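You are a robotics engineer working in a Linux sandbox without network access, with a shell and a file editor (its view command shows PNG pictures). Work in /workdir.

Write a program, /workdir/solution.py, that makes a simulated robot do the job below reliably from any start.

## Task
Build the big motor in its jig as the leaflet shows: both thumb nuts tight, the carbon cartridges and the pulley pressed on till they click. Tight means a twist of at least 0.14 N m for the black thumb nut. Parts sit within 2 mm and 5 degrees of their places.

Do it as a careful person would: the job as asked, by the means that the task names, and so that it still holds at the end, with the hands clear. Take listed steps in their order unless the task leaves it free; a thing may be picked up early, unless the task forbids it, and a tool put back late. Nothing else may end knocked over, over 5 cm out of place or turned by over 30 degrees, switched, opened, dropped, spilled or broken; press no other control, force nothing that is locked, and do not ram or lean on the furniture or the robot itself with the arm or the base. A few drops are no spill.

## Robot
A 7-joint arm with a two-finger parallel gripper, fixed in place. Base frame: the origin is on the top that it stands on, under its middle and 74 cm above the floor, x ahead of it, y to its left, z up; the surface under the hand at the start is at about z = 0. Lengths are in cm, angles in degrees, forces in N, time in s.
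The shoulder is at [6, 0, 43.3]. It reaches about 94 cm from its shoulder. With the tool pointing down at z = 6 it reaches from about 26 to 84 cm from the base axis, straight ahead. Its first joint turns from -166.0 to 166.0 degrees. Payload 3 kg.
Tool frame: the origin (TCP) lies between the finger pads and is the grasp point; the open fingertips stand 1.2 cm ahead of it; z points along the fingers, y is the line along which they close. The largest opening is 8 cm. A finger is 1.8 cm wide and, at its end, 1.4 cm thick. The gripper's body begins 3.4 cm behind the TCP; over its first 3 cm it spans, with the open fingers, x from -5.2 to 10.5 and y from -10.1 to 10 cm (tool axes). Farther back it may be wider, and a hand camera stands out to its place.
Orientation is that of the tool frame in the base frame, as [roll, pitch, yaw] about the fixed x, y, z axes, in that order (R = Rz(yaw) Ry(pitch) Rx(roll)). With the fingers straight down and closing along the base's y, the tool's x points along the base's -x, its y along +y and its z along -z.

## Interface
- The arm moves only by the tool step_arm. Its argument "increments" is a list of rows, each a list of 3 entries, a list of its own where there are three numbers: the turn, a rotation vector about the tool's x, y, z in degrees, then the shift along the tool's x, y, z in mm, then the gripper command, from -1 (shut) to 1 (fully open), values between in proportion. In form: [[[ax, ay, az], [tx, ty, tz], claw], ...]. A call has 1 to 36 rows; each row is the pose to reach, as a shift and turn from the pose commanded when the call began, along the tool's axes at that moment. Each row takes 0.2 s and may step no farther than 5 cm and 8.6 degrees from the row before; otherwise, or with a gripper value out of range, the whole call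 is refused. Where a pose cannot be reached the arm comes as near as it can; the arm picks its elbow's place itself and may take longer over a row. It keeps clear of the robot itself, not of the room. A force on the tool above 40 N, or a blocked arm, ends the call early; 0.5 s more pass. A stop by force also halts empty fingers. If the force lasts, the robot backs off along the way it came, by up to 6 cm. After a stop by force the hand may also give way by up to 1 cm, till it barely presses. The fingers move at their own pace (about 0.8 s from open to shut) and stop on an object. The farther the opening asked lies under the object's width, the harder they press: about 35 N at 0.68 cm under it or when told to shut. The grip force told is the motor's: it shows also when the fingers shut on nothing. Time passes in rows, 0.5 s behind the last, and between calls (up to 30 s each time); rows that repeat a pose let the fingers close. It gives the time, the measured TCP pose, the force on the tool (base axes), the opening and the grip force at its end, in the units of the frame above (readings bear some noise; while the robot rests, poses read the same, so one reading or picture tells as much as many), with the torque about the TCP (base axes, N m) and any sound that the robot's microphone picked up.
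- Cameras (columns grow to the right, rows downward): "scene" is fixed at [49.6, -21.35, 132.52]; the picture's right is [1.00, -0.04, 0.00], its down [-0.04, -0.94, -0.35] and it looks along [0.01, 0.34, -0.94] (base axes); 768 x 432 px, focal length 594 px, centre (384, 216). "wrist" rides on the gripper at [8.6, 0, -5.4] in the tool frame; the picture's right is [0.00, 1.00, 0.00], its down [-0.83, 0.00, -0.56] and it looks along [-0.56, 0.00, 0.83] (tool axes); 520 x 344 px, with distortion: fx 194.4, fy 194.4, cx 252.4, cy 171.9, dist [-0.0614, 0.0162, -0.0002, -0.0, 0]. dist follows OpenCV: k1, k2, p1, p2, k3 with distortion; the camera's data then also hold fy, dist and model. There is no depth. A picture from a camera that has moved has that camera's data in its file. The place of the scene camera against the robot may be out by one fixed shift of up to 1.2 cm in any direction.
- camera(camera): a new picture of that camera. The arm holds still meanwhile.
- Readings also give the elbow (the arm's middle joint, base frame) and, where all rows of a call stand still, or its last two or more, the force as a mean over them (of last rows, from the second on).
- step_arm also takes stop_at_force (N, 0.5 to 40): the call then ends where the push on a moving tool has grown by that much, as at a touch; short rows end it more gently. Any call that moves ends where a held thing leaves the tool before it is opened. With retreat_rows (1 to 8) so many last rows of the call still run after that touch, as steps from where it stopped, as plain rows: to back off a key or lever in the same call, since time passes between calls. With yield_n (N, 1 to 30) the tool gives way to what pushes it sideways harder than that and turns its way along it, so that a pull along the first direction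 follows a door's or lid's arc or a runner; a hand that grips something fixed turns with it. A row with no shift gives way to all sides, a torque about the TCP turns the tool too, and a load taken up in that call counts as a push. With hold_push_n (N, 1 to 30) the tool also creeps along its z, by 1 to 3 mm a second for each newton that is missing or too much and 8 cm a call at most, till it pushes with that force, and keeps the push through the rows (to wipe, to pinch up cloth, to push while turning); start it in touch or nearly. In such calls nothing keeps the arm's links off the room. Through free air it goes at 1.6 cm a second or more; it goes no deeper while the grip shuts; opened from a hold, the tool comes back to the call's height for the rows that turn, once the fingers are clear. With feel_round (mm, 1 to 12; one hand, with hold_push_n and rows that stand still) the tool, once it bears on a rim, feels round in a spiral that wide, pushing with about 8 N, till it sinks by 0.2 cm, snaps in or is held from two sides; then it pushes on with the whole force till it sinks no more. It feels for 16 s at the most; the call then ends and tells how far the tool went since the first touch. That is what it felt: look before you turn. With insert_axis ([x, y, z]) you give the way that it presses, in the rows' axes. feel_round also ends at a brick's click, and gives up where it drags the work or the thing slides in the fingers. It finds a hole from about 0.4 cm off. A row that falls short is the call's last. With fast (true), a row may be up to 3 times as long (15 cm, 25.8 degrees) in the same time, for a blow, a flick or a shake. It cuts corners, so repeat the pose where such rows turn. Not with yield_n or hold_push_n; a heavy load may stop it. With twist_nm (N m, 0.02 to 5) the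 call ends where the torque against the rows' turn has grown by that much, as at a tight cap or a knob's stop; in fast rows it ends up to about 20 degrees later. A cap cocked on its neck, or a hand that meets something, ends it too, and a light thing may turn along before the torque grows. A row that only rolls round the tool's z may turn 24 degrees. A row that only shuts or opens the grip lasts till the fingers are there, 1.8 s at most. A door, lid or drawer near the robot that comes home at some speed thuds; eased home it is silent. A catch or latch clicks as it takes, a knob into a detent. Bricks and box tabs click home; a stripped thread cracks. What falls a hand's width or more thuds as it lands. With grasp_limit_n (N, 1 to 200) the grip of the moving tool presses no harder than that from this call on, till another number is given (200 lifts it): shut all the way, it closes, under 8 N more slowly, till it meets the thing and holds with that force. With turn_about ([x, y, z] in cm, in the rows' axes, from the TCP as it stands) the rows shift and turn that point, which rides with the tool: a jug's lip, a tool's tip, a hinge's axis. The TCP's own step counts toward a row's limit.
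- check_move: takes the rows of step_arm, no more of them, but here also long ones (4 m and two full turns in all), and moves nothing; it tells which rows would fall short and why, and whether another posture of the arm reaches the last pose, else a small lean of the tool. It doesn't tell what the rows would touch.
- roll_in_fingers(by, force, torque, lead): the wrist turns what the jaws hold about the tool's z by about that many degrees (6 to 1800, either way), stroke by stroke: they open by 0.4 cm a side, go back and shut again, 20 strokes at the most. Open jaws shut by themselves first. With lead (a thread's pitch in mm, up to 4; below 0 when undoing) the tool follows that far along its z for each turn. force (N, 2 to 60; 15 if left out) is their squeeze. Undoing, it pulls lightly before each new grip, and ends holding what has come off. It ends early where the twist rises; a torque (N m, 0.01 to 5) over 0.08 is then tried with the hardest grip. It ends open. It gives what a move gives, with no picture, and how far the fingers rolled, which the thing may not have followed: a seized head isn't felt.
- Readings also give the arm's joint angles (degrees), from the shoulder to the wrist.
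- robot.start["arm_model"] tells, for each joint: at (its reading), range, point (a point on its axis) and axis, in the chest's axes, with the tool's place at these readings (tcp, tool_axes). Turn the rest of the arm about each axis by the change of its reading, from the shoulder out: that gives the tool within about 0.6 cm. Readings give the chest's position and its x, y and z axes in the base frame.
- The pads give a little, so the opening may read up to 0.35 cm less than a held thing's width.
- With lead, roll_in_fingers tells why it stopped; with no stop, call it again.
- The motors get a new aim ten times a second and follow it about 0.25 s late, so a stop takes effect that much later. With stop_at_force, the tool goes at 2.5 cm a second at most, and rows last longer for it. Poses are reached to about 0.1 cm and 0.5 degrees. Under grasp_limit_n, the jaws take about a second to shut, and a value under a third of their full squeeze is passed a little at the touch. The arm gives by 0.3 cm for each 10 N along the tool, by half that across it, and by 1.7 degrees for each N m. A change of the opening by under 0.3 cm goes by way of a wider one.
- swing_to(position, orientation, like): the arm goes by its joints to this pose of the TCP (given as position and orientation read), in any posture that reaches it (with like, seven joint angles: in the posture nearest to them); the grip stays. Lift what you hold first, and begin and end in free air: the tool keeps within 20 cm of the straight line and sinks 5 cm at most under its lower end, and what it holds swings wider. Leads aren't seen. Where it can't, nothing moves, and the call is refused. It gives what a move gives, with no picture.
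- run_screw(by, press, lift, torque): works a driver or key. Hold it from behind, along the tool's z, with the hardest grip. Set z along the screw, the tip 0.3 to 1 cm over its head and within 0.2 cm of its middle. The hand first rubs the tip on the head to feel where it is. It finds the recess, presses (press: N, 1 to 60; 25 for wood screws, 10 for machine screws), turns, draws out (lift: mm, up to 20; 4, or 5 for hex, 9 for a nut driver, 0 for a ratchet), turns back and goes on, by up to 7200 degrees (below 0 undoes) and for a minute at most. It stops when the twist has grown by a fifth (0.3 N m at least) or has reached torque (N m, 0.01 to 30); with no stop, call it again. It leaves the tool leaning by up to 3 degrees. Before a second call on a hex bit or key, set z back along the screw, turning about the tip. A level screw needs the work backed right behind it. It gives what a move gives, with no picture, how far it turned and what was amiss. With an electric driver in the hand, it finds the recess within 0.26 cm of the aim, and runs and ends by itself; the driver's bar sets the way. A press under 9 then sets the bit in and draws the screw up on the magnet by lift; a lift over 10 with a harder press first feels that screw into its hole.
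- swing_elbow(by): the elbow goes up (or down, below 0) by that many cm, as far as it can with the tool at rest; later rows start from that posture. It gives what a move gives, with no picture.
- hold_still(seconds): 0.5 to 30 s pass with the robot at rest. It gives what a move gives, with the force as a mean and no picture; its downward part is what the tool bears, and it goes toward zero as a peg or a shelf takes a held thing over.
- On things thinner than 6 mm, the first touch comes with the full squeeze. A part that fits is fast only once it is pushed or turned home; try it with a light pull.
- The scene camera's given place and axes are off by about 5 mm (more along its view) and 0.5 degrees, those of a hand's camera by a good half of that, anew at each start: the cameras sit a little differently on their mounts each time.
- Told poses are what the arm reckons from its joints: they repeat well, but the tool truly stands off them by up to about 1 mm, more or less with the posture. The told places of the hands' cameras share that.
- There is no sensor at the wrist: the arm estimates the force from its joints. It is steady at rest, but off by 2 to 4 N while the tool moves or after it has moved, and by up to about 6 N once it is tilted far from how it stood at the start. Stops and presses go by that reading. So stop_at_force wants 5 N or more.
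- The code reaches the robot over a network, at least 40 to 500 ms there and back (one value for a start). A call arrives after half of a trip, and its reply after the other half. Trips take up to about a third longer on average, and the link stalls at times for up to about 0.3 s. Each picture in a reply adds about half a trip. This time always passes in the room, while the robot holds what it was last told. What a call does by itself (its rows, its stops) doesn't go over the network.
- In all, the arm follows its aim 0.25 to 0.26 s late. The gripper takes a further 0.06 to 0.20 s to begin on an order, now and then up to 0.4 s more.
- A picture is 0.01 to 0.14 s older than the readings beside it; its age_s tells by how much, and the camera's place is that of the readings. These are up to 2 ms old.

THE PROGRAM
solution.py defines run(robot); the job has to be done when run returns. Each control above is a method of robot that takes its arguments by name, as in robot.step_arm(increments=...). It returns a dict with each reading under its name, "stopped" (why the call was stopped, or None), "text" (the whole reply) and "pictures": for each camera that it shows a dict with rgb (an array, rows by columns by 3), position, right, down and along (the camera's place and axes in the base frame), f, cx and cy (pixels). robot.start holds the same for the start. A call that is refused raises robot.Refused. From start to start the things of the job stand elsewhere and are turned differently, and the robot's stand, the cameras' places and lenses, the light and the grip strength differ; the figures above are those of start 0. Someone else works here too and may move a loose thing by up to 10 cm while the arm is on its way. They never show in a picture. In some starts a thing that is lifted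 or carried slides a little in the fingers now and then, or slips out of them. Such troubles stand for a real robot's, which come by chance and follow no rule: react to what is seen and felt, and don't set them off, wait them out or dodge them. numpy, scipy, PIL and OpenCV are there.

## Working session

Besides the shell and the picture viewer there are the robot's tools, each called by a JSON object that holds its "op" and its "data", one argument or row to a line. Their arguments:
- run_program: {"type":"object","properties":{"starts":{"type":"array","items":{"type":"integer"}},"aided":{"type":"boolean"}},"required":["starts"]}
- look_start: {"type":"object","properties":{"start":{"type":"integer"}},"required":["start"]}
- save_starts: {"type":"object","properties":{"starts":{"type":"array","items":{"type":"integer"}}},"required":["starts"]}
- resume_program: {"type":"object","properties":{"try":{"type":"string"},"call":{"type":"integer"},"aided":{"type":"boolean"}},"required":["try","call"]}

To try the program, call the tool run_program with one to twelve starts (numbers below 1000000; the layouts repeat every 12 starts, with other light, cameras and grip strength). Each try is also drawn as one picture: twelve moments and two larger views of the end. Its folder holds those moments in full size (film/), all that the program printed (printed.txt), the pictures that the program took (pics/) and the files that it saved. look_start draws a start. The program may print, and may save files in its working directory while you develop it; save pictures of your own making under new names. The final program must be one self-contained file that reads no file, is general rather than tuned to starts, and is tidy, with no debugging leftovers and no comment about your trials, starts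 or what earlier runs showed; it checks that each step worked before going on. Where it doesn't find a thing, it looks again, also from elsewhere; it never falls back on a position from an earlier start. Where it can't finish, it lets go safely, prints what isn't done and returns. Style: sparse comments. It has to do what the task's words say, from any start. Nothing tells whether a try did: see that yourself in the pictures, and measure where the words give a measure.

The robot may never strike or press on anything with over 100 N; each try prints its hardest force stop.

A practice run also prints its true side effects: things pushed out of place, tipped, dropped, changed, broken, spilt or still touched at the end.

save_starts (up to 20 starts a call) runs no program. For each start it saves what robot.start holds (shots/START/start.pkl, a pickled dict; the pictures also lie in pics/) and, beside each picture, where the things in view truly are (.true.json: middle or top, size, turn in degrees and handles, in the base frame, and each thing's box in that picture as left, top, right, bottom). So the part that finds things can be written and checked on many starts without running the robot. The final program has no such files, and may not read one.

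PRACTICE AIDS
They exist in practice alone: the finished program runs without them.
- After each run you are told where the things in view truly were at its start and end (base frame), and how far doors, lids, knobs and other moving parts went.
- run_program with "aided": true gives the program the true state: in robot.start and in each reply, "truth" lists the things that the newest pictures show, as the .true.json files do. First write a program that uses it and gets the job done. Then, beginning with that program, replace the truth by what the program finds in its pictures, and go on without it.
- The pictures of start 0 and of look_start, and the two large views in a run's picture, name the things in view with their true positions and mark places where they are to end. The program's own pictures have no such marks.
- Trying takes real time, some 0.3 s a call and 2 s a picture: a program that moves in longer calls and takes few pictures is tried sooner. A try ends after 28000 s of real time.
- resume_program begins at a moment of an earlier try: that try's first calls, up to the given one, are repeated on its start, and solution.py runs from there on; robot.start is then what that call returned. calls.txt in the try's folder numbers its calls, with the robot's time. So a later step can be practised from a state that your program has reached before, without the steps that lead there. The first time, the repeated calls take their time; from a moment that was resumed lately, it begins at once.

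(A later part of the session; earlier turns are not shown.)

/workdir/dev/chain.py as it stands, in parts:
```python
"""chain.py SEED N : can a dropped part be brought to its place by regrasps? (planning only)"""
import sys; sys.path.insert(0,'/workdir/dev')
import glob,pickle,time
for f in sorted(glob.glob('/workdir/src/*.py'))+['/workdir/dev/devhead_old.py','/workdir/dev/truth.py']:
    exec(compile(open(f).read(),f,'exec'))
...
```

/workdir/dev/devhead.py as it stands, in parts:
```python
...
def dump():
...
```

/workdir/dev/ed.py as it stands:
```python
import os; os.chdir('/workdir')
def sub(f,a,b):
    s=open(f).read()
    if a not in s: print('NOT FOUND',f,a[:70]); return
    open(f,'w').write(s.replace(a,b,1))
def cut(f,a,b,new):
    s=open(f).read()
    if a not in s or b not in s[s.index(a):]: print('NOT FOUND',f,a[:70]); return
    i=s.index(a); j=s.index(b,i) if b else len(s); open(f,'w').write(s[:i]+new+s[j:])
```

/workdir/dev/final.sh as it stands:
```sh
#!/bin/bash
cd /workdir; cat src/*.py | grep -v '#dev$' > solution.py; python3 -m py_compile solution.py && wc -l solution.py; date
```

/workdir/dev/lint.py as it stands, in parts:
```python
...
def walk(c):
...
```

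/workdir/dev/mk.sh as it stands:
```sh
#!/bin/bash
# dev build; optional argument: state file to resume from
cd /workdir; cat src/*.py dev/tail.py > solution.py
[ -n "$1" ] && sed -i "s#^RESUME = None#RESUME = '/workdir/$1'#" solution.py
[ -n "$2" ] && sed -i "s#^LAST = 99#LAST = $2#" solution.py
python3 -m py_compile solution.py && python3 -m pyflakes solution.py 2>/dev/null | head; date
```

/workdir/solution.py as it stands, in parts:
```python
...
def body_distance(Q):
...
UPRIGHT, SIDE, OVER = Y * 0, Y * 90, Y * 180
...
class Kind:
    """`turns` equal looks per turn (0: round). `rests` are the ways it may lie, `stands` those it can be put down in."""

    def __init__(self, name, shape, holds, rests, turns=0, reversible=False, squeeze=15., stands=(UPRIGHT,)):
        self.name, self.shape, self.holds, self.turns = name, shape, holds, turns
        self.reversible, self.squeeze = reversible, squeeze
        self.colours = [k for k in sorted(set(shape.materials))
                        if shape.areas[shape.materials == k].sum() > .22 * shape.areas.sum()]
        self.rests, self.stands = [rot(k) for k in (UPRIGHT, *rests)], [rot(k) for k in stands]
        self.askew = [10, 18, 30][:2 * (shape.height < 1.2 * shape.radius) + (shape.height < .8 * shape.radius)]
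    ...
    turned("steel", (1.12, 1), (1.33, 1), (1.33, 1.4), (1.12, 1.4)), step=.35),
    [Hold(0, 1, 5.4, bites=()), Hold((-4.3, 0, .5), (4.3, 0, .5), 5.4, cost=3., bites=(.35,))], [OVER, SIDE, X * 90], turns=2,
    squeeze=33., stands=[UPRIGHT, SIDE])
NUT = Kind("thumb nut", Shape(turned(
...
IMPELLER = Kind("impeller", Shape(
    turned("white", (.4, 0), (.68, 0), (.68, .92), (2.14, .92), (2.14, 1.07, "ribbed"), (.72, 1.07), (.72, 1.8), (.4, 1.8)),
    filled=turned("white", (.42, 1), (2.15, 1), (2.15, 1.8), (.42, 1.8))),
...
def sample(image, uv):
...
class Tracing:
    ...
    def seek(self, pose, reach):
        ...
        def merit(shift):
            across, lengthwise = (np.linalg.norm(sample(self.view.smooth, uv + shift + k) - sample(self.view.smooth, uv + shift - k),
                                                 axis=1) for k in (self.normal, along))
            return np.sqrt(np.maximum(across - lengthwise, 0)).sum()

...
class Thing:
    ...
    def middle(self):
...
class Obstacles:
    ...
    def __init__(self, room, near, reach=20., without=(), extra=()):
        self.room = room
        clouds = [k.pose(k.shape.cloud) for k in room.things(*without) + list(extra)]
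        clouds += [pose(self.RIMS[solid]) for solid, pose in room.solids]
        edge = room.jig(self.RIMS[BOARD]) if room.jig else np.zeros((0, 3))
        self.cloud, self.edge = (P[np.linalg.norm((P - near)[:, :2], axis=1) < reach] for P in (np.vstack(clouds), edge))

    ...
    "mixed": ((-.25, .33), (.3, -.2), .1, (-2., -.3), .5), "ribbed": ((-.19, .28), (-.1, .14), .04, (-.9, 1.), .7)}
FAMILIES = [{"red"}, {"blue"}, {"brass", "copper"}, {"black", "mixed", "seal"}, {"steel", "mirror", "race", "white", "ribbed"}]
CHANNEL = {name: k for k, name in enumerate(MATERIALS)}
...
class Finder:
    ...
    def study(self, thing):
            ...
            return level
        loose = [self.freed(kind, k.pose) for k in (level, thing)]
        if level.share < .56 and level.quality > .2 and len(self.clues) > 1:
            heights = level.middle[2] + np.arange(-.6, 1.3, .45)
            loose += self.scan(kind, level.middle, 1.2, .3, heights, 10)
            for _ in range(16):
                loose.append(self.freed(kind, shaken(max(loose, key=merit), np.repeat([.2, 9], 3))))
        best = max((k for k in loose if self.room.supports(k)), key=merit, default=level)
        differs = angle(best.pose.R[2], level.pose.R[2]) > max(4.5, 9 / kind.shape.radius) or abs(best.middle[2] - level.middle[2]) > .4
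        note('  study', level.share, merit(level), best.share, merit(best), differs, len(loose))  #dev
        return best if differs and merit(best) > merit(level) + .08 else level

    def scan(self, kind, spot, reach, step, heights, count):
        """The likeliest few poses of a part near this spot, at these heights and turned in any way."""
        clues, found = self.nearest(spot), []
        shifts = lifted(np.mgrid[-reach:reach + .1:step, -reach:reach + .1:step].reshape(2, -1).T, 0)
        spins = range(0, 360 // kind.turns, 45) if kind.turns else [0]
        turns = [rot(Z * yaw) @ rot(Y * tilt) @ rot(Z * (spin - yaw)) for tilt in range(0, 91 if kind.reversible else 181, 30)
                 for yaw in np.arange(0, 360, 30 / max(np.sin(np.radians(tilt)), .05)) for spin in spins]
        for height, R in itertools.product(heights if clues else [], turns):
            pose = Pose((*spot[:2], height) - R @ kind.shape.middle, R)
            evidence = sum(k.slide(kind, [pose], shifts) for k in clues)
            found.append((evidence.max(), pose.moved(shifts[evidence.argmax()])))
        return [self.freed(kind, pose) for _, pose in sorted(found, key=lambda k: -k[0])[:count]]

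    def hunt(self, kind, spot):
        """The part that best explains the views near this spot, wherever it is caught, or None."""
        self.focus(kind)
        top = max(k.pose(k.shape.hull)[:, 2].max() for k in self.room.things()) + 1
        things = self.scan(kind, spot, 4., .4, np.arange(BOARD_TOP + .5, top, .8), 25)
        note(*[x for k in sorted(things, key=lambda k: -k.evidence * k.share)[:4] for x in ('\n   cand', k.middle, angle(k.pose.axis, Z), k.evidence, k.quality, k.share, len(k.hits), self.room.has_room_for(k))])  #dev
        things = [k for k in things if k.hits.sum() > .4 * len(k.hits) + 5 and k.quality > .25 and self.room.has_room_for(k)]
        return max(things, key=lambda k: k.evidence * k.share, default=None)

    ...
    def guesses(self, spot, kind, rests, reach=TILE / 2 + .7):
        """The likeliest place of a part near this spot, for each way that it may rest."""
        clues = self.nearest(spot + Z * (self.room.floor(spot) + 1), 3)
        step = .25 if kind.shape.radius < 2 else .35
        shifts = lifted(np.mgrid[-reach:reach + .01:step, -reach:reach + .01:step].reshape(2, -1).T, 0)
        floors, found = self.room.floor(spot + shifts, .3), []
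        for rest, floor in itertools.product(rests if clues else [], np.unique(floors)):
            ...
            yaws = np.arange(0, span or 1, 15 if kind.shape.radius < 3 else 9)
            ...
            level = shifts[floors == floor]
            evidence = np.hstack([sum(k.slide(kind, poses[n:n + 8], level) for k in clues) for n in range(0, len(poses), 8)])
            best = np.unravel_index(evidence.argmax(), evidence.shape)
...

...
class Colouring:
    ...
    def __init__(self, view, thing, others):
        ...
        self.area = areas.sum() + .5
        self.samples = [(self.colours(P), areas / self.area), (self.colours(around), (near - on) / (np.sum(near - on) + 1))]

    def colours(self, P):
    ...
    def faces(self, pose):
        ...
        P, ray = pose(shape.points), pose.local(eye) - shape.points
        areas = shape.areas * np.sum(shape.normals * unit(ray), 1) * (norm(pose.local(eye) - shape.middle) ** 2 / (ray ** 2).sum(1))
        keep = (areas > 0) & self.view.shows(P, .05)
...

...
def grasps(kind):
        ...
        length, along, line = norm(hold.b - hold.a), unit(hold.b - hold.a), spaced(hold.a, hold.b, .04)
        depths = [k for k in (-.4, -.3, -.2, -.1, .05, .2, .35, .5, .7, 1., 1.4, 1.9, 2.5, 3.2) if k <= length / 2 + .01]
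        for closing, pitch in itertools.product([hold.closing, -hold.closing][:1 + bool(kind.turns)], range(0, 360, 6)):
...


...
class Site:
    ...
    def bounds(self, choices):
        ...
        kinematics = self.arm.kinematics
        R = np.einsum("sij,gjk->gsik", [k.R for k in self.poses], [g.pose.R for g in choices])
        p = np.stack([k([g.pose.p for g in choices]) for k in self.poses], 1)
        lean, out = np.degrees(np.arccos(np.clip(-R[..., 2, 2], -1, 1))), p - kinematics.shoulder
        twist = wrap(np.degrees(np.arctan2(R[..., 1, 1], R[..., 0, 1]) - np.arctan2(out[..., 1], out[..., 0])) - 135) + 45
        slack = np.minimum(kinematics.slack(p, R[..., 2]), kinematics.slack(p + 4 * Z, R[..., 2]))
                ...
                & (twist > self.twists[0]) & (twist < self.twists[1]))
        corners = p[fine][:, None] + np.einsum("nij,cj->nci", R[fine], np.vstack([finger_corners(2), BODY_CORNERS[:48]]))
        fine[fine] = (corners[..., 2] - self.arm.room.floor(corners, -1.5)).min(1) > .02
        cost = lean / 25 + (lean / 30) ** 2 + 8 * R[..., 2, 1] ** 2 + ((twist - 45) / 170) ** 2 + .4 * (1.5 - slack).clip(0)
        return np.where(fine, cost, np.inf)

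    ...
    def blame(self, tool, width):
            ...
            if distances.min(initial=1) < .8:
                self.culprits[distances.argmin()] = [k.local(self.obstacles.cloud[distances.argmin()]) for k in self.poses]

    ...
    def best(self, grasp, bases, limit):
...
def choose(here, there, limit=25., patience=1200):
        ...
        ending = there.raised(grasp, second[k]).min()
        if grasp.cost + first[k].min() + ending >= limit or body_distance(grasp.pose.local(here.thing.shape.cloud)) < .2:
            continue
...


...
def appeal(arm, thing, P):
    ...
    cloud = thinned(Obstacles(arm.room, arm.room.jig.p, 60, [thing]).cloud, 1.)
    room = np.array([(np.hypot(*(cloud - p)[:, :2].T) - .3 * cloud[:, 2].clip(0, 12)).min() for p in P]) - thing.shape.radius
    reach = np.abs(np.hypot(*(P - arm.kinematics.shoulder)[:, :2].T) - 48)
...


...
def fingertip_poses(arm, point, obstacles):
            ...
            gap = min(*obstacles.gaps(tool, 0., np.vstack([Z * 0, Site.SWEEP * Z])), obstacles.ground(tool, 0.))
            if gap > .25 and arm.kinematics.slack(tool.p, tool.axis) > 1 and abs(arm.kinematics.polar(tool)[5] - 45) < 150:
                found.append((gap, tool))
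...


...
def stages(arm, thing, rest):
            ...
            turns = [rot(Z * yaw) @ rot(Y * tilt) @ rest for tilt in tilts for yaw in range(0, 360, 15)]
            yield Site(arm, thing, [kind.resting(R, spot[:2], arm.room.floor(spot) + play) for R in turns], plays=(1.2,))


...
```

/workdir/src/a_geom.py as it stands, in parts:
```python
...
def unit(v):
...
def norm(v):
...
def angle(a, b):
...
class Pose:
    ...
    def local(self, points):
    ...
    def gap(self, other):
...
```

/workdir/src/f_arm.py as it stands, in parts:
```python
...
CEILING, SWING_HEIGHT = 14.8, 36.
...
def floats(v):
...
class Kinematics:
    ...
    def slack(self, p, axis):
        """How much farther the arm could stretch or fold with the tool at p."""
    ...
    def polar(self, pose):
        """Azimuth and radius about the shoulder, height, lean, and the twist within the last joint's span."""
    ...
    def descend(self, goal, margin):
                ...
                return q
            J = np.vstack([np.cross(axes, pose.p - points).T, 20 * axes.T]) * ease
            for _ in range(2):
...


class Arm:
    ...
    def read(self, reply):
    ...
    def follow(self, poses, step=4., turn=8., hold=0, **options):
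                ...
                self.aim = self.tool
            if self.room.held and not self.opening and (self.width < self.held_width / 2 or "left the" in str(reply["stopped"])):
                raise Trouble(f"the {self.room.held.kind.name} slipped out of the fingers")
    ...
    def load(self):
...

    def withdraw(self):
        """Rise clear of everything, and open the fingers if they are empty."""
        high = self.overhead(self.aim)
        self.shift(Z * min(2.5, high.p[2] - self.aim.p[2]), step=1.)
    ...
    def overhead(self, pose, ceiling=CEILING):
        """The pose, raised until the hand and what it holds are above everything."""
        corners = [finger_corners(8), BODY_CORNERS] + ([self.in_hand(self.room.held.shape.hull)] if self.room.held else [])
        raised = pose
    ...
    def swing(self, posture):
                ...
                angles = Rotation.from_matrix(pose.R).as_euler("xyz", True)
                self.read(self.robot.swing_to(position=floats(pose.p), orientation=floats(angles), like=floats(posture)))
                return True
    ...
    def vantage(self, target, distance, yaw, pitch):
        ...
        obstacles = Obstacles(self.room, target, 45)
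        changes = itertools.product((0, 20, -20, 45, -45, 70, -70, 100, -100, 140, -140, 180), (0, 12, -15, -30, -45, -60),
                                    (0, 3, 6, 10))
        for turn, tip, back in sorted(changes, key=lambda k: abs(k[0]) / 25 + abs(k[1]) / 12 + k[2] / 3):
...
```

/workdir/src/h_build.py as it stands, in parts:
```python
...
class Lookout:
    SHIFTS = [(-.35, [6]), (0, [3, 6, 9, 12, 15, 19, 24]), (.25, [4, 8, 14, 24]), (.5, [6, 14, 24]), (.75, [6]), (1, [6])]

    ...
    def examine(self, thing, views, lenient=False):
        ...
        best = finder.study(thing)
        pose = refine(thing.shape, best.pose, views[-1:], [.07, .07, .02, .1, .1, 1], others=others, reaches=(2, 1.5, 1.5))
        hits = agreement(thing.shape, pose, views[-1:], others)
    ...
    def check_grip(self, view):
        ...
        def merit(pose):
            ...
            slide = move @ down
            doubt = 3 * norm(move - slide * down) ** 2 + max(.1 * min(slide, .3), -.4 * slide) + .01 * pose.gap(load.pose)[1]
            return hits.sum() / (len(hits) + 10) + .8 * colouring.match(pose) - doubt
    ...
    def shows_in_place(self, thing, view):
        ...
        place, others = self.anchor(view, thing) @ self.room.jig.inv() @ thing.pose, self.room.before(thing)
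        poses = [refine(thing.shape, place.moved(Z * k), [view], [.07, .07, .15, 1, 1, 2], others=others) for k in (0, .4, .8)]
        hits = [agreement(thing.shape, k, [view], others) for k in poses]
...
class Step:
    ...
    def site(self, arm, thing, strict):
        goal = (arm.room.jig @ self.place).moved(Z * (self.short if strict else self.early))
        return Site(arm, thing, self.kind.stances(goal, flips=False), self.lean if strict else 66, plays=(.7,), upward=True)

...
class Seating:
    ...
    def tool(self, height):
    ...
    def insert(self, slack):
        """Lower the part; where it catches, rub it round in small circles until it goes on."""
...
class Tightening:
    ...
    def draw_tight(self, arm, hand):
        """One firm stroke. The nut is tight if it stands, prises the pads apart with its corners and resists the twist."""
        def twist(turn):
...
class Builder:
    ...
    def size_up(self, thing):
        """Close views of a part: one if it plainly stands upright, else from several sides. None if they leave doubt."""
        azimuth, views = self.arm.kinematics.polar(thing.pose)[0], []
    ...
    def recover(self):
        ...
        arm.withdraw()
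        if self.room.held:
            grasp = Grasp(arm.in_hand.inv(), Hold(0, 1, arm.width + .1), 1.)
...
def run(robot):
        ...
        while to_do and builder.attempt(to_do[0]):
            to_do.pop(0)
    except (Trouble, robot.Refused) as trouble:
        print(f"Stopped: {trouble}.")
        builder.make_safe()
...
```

```bash
cd /workdir && cp -r src /tmp/src_before && cat > /tmp/wrap.py <<'E'
import sys; sys.path.insert(0,'/workdir/dev')
from ed import *
import glob, re
def brk(f, before, after):
    """Break between the two pieces, aligning with the innermost open bracket."""
    L = open(f).read().split('\n'); hit = [i for i, l in enumerate(L) if before + ' ' + after in l and len(l) > 120 and not l.endswith('#dev')]
    assert len(hit) == 1, (f, before, after, hit)
    i = hit[0]; l = L[i]; k = l.index(before + ' ' + after) + len(before)
    stack = []
    for j, c in enumerate(l[:k]):
        if c in '([{': stack.append(j)
        elif c in ')]}' and stack: stack.pop()
    col = stack[-1] + 1 if stack else len(l) - len(l.lstrip())
    L[i:i + 1] = [l[:k], ' ' * col + l[k + 1:]]
    open(f, 'w').write('\n'.join(L))
B,C,D,E,F,G,H = (glob.glob(f'/workdir/src/{k}_*.py')[0] for k in 'bcdefgh')
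sub(B, '''"""`turns` equal looks per turn (0: round). `rests` are the ways it may lie, `stands` those it can be put down in."""''',
    '''"""`turns` equal looks per turn (0: round). `rests` are the ways it may lie, `stands` those it can be put in."""''')
sub(B, '''bites=(.35,))], [OVER, SIDE, X * 90], turns=2,
    squeeze=33.,''', '''bites=(.35,))],
    [OVER, SIDE, X * 90], turns=2, squeeze=33.,''')
brk(B, '(2.14, 1.07, "ribbed"),', '(.72, 1.07)')
sub(C, '''            across, lengthwise = (np.linalg.norm(sample(self.view.smooth, uv + shift + k) - sample(self.view.smooth, uv + shift - k),
                                                 axis=1) for k in (self.normal, along))''',
'''            across, lengthwise = (np.linalg.norm(sample(self.view.smooth, uv + shift + k)
                                                 - sample(self.view.smooth, uv + shift - k), axis=1)
                                  for k in (self.normal, along))''')
brk(D, '< reach]', 'for P in')
brk(E, '"seal"},', '{"steel"')
sub(E, '''differs = angle(best.pose.R[2], level.pose.R[2]) > max(4.5, 9 / kind.shape.radius) or abs(best.middle[2] - level.middle[2]) > .4''',
'''differs = (angle(best.pose.R[2], level.pose.R[2]) > max(4.5, 9 / kind.shape.radius)
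                   or abs(best.middle[2] - level.middle[2]) > .4)''')
brk(E, '(spin - yaw))', 'for tilt')
brk(E, 'k for k in things', 'if k.hits')
brk(E, 'for k in clues)', 'for n in range')
brk(E, 'areas / self.area),', '(self.colours(around)')
sub(E, '''areas = shape.areas * np.sum(shape.normals * unit(ray), 1) * (norm(pose.local(eye) - shape.middle) ** 2 / (ray ** 2).sum(1))''',
'''areas = (shape.areas * np.sum(shape.normals * unit(ray), 1)
                 * (norm(pose.local(eye) - shape.middle) ** 2 / (ray ** 2).sum(1)))''')
brk(F, 'self.held_width / 2', 'or "left the"')
brk(F, '[self.in_hand(self.room.held.shape.hull)]', 'if self.room.held')
brk(F, 'orientation=floats(angles),', 'like=')
sub(F, '''180), (0, 12, -15, -30, -45, -60),
                                    (0, 3, 6, 10))''', '''180),
                                    (0, 12, -15, -30, -45, -60), (0, 3, 6, 10))''')
brk(G, '2.5, 3.2)', 'if k <=')
brk(G, 'R[..., 0, 1])', '- np.arctan2(out')
brk(G, 'R[fine],', 'np.vstack')
sub(G, '''cost = lean / 25 + (lean / 30) ** 2 + 8 * R[..., 2, 1] ** 2 + ((twist - 45) / 170) ** 2 + .4 * (1.5 - slack).clip(0)''',
'''cost = (lean / 25 + (lean / 30) ** 2 + 8 * R[..., 2, 1] ** 2 + ((twist - 45) / 170) ** 2
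                + .4 * (1.5 - slack).clip(0))''')
brk(G, 'distances.argmin()])', 'for k in self.poses')
sub(G, '''if grasp.cost + first[k].min() + ending >= limit or body_distance(grasp.pose.local(here.thing.shape.cloud)) < .2:''',
'''if (grasp.cost + first[k].min() + ending >= limit
                or body_distance(grasp.pose.local(here.thing.shape.cloud)) < .2):''')
brk(G, 'clip(0, 12)).min()', 'for p in P')
sub(G, '''if gap > .25 and arm.kinematics.slack(tool.p, tool.axis) > 1 and abs(arm.kinematics.polar(tool)[5] - 45) < 150:''',
'''if (gap > .25 and arm.kinematics.slack(tool.p, tool.axis) > 1
                    and abs(arm.kinematics.polar(tool)[5] - 45) < 150):''')
brk(G, 'for R in turns],', 'plays=')
brk(H, '(.25, [4, 8, 14, 24]),', '(.5, [6')
brk(H, 'others=others,', 'reaches=(2, 1.5')
sub(H, '''doubt = 3 * norm(move - slide * down) ** 2 + max(.1 * min(slide, .3), -.4 * slide) + .01 * pose.gap(load.pose)[1]''',
'''doubt = (3 * norm(move - slide * down) ** 2 + max(.1 * min(slide, .3), -.4 * slide)
                     + .01 * pose.gap(load.pose)[1])''')
brk(H, 'others=others)', 'for k in (0, .4, .8)')
brk(H, 'if strict else 66,', 'plays=')
sub(H, '"""One firm stroke. The nut is tight if it stands, prises the pads apart with its corners and resists the twist."""',
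       '"""One firm stroke. A tight nut stands, prises the pads apart with its corners and resists the twist."""')
sub(H, '"""Close views of a part: one if it plainly stands upright, else from several sides. None if they leave doubt."""',
       '"""Close views of a part: one if it plainly stands upright, else several. None if they leave doubt."""')
E
python3 /tmp/wrap.py && python3 - <<'E'
import ast,glob
def d(folder):
    t=ast.parse(''.join(open(f).read() for f in sorted(glob.glob(folder+'/*.py'))))
    for n in ast.walk(t):
        if isinstance(n,(ast.FunctionDef,ast.ClassDef)) and ast.get_docstring(n): n.body[0].value.value=''
    return ast.dump(t)
print('same tree', d('/tmp/src_before')==d('/workdir/src'))
import sys; sys.path.insert(0,'dev')
from ed import *
sub('src/f_arm.py','''    def withdraw(self):
        """Rise clear of everything, and open the fingers if they are empty."""
        high = self.overhead(self.aim)''','''    def withdraw(self, ceiling=CEILING):
        """Rise clear of everything, and open the fingers if they are empty."""
        high = self.overhead(self.aim, ceiling)''')
sub('src/h_build.py','''            to_do.pop(0)
''','''            to_do.pop(0)
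        builder.arm.withdraw(CEILING + 12)
''')
s=open('src/a_geom.py').read()
if not s.startswith('"""'):
    open('src/a_geom.py','w').write('''"""Builds the big motor in its jig.

The wrist camera finds the jig and the parts by fitting models of them to its pictures. Each part is gripped so that
it can go into its place, turned over on the table first where that is needed, aligned by sight, lowered by feel and
checked. Lengths are in cm, angles in degrees, forces in N.
"""
'''+s)
E
dev/final.sh; python3 dev/lint.py; awk 'length>120' solution.py; grep -n -E 'note\(|#dev|traceback|pickle|open\(|mark\(|truth' solution.py; grep -n '#' solution.py
```

```text
same tree True
2482 solution.py
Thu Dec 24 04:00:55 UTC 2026
21:# ---------------------------------------------------------------- geometry
313:# ---------------------------------------------------------------- the hand
351:# ---------------------------------------------------------------- the parts
471:# ---------------------------------------------------------------- the jig, about the motor's axis at table level
503:# ---------------------------------------------------------------- pictures and model fitting
693:# ---------------------------------------------------------------- what stands where
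803:# ---------------------------------------------------------------- finding parts
805:# A line of tints (log R/G and log B/G, against the wood's), its breadth, the span of log brightness,
806:# and how much it counts against a material if it looks like the ground.
1221:# ---------------------------------------------------------------- the arm
1552:# ---------------------------------------------------------------- choosing grasps
1821:# ---------------------------------------------------------------- keeping track of the parts
1985:# ---------------------------------------------------------------- fitting one part
2277:# ---------------------------------------------------------------- the whole job
```

```bash
cd /workdir; grep -h '  tight True' runs/027_start*/log.txt | cut -c1-260 | head -24; dev/mk.sh
```

```text
  tight True -0.01 [0.19 0.41 0.46 0.45 0.34 0.34 0.40 0.46] [1.86 1.86 1.86 1.86 1.86 1.86 1.86 1.86 1.91] #89
  tight True 0.11 [0.10 0.07 -0.01 0.08 0.21 0.31 0.20] [2.00 1.98 1.96 1.91 1.86 1.89 1.96 1.98] #90
  tight True -0.11 [0.10 0.15 0.06 0.16 0.25 0.21 0.32 0.34 0.27 0.14 0.29] [1.94 1.94 1.94 1.94 1.94 1.94 1.94 1.94 1.94 1.94 1.97 2.01] #88
  tight True 0.00 [0.27 0.29 0.20] [1.87 1.87 1.90 1.94] #89
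  tight True -0.17 [0.18 0.04 0.32 0.13 0.19 0.41 0.25 0.32 0.31 0.21] [1.98 1.95 1.91 1.88 1.88 1.88 1.88 1.88 1.91 1.91 1.98] #96
  tight True -0.17 [0.13 0.14 0.14 0.25 0.03 0.08 0.20 0.24 0.09 0.27 0.22 0.47 0.25 0.34] [1.98 1.98 1.98 1.98 1.95 1.91 1.88 1.88 1.88 1.88 1.88 1.88 1.88 1.91 1.98] #97
  tight True 0.01 [0.14 0.05 -0.07 0.15 0.19 0.13 0.26 0.20 0.26 0.34 0.32] [1.98 1.98 1.95 1.89 1.86 1.86 1.86 1.86 1.86 1.86 1.86 1.92] #100
  tight True -0.06 [0.10 0.16 0.19 0.28 0.19 0.32 0.39 0.33 0.38 0.52 0.43] [1.92 1.86 1.86 1.86 1.86 1.86 1.86 1.86 1.86 1.86 1.89 1.95] #101
  tight True 0.05 [0.42] [1.87 1.94] #179
  tight True 0.02 [0.22] [1.91 1.96] #180
  tight True 0.02 [0.13 0.23 0.32 0.24 0.23] [1.96 1.91 1.88 1.88 1.90 1.94] #89
  tight True 0.03 [0.08 0.08 -0.02 0.10 0.24 0.17 0.18 0.12 0.05 0.05 0.00 0.09 0.30 0.17 0.23] [2.00 2.02 1.99 1.94 1.90 1.88 1.94 1.98 2.00 2.00 1.98 1.93 1.88 1.90 1.96 1.99] #90
  tight True 0.02 [0.05 0.01 0.16 0.23 0.25 0.24 0.10 0.08 0.17 0.32 0.17] [2.00 1.97 1.91 1.88 1.88 1.88 1.88 1.88 1.88 1.88 1.91 1.97] #97
  tight True 0.02 [0.01 0.06 0.06 0.12 0.07 -0.04 0.05 0.02 0.03 0.20 0.28 0.26 0.19] [1.91 1.88 1.88 1.88 1.88 1.88 1.88 1.88 1.88 1.88 1.88 1.88 1.88 1.94] #98
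  tight True 0.10 [0.18 0.33 0.39 0.36 0.47] [1.93 1.93 1.93 1.93 1.96 1.99] #78
  tight True 0.14 [0.15 0.04 0.05 0.24 0.19 0.27 0.19 0.19] [1.91 1.88 1.88 1.88 1.88 1.88 1.88 1.91 1.96] #79
  tight True 0.05 [0.26 0.30 0.34 0.24 0.36 0.36 0.26 0.32] [1.87 1.87 1.87 1.87 1.87 1.87 1.89 1.90 1.95] #95
  tight True 0.07 [0.04 0.22 0.27 0.21 0.16 0.38 0.16 0.10] [1.87 1.87 1.87 1.87 1.87 1.87 1.87 1.91 1.95] #96
  tight True 0.01 [-0.07 0.21 0.16 0.27 0.29 0.42 0.34 0.16 0.20] [1.94 1.89 1.89 1.89 1.89 1.89 1.89 1.89 1.92 1.97] #84
  tight True 0.04 [-0.14 0.00 -0.02 0.11 0.14 0.01 0.10 -0.03 0.16 0.24 0.22 0.12 0.27 0.29 0.27] [1.97 1.92 1.89 1.89 1.89 1.89 1.89 1.89 1.89 1.89 1.89 1.89 1.89 1.89 1.89 1.94] #85
  tight True 0.13 [0.23 0.11 -0.01 0.31 0.40 0.29 0.40 0.25 0.25 0.24 0.19] [1.99 1.99 1.95 1.91 1.87 1.87 1.87 1.87 1.87 1.87 1.91 1.95] #83
  tight True 0.18 [0.08 0.22 0.08 0.06 -0.12 0.13 0.27 0.19 0.01 0.16 0.33 0.12] [1.99 1.99 1.99 1.99 1.95 1.87 1.87 1.87 1.87 1.87 1.87 1.87 1.95] #84
  tight True -0.04 [0.08 0.09 0.12 0.10 0.05 0.05 0.02 0.17 0.28 0.31 0.18 0.19 0.25] [1.99 1.99 1.99 1.99 1.99 1.96 1.92 1.88 1.88 1.88 1.88 1.88 1.91 1.95] #83
  tight True -0.01 [0.09 -0.00 0.29 0.20 0.06 0.18 0.17 0.04 -0.04 0.07 0.34 0.17 0.24] [1.98 1.93 1.88 1.88 1.93 1.98 1.99 1.99 1.96 1.91 1.88 1.91 1.96 1.99] #84
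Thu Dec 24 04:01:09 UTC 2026
```

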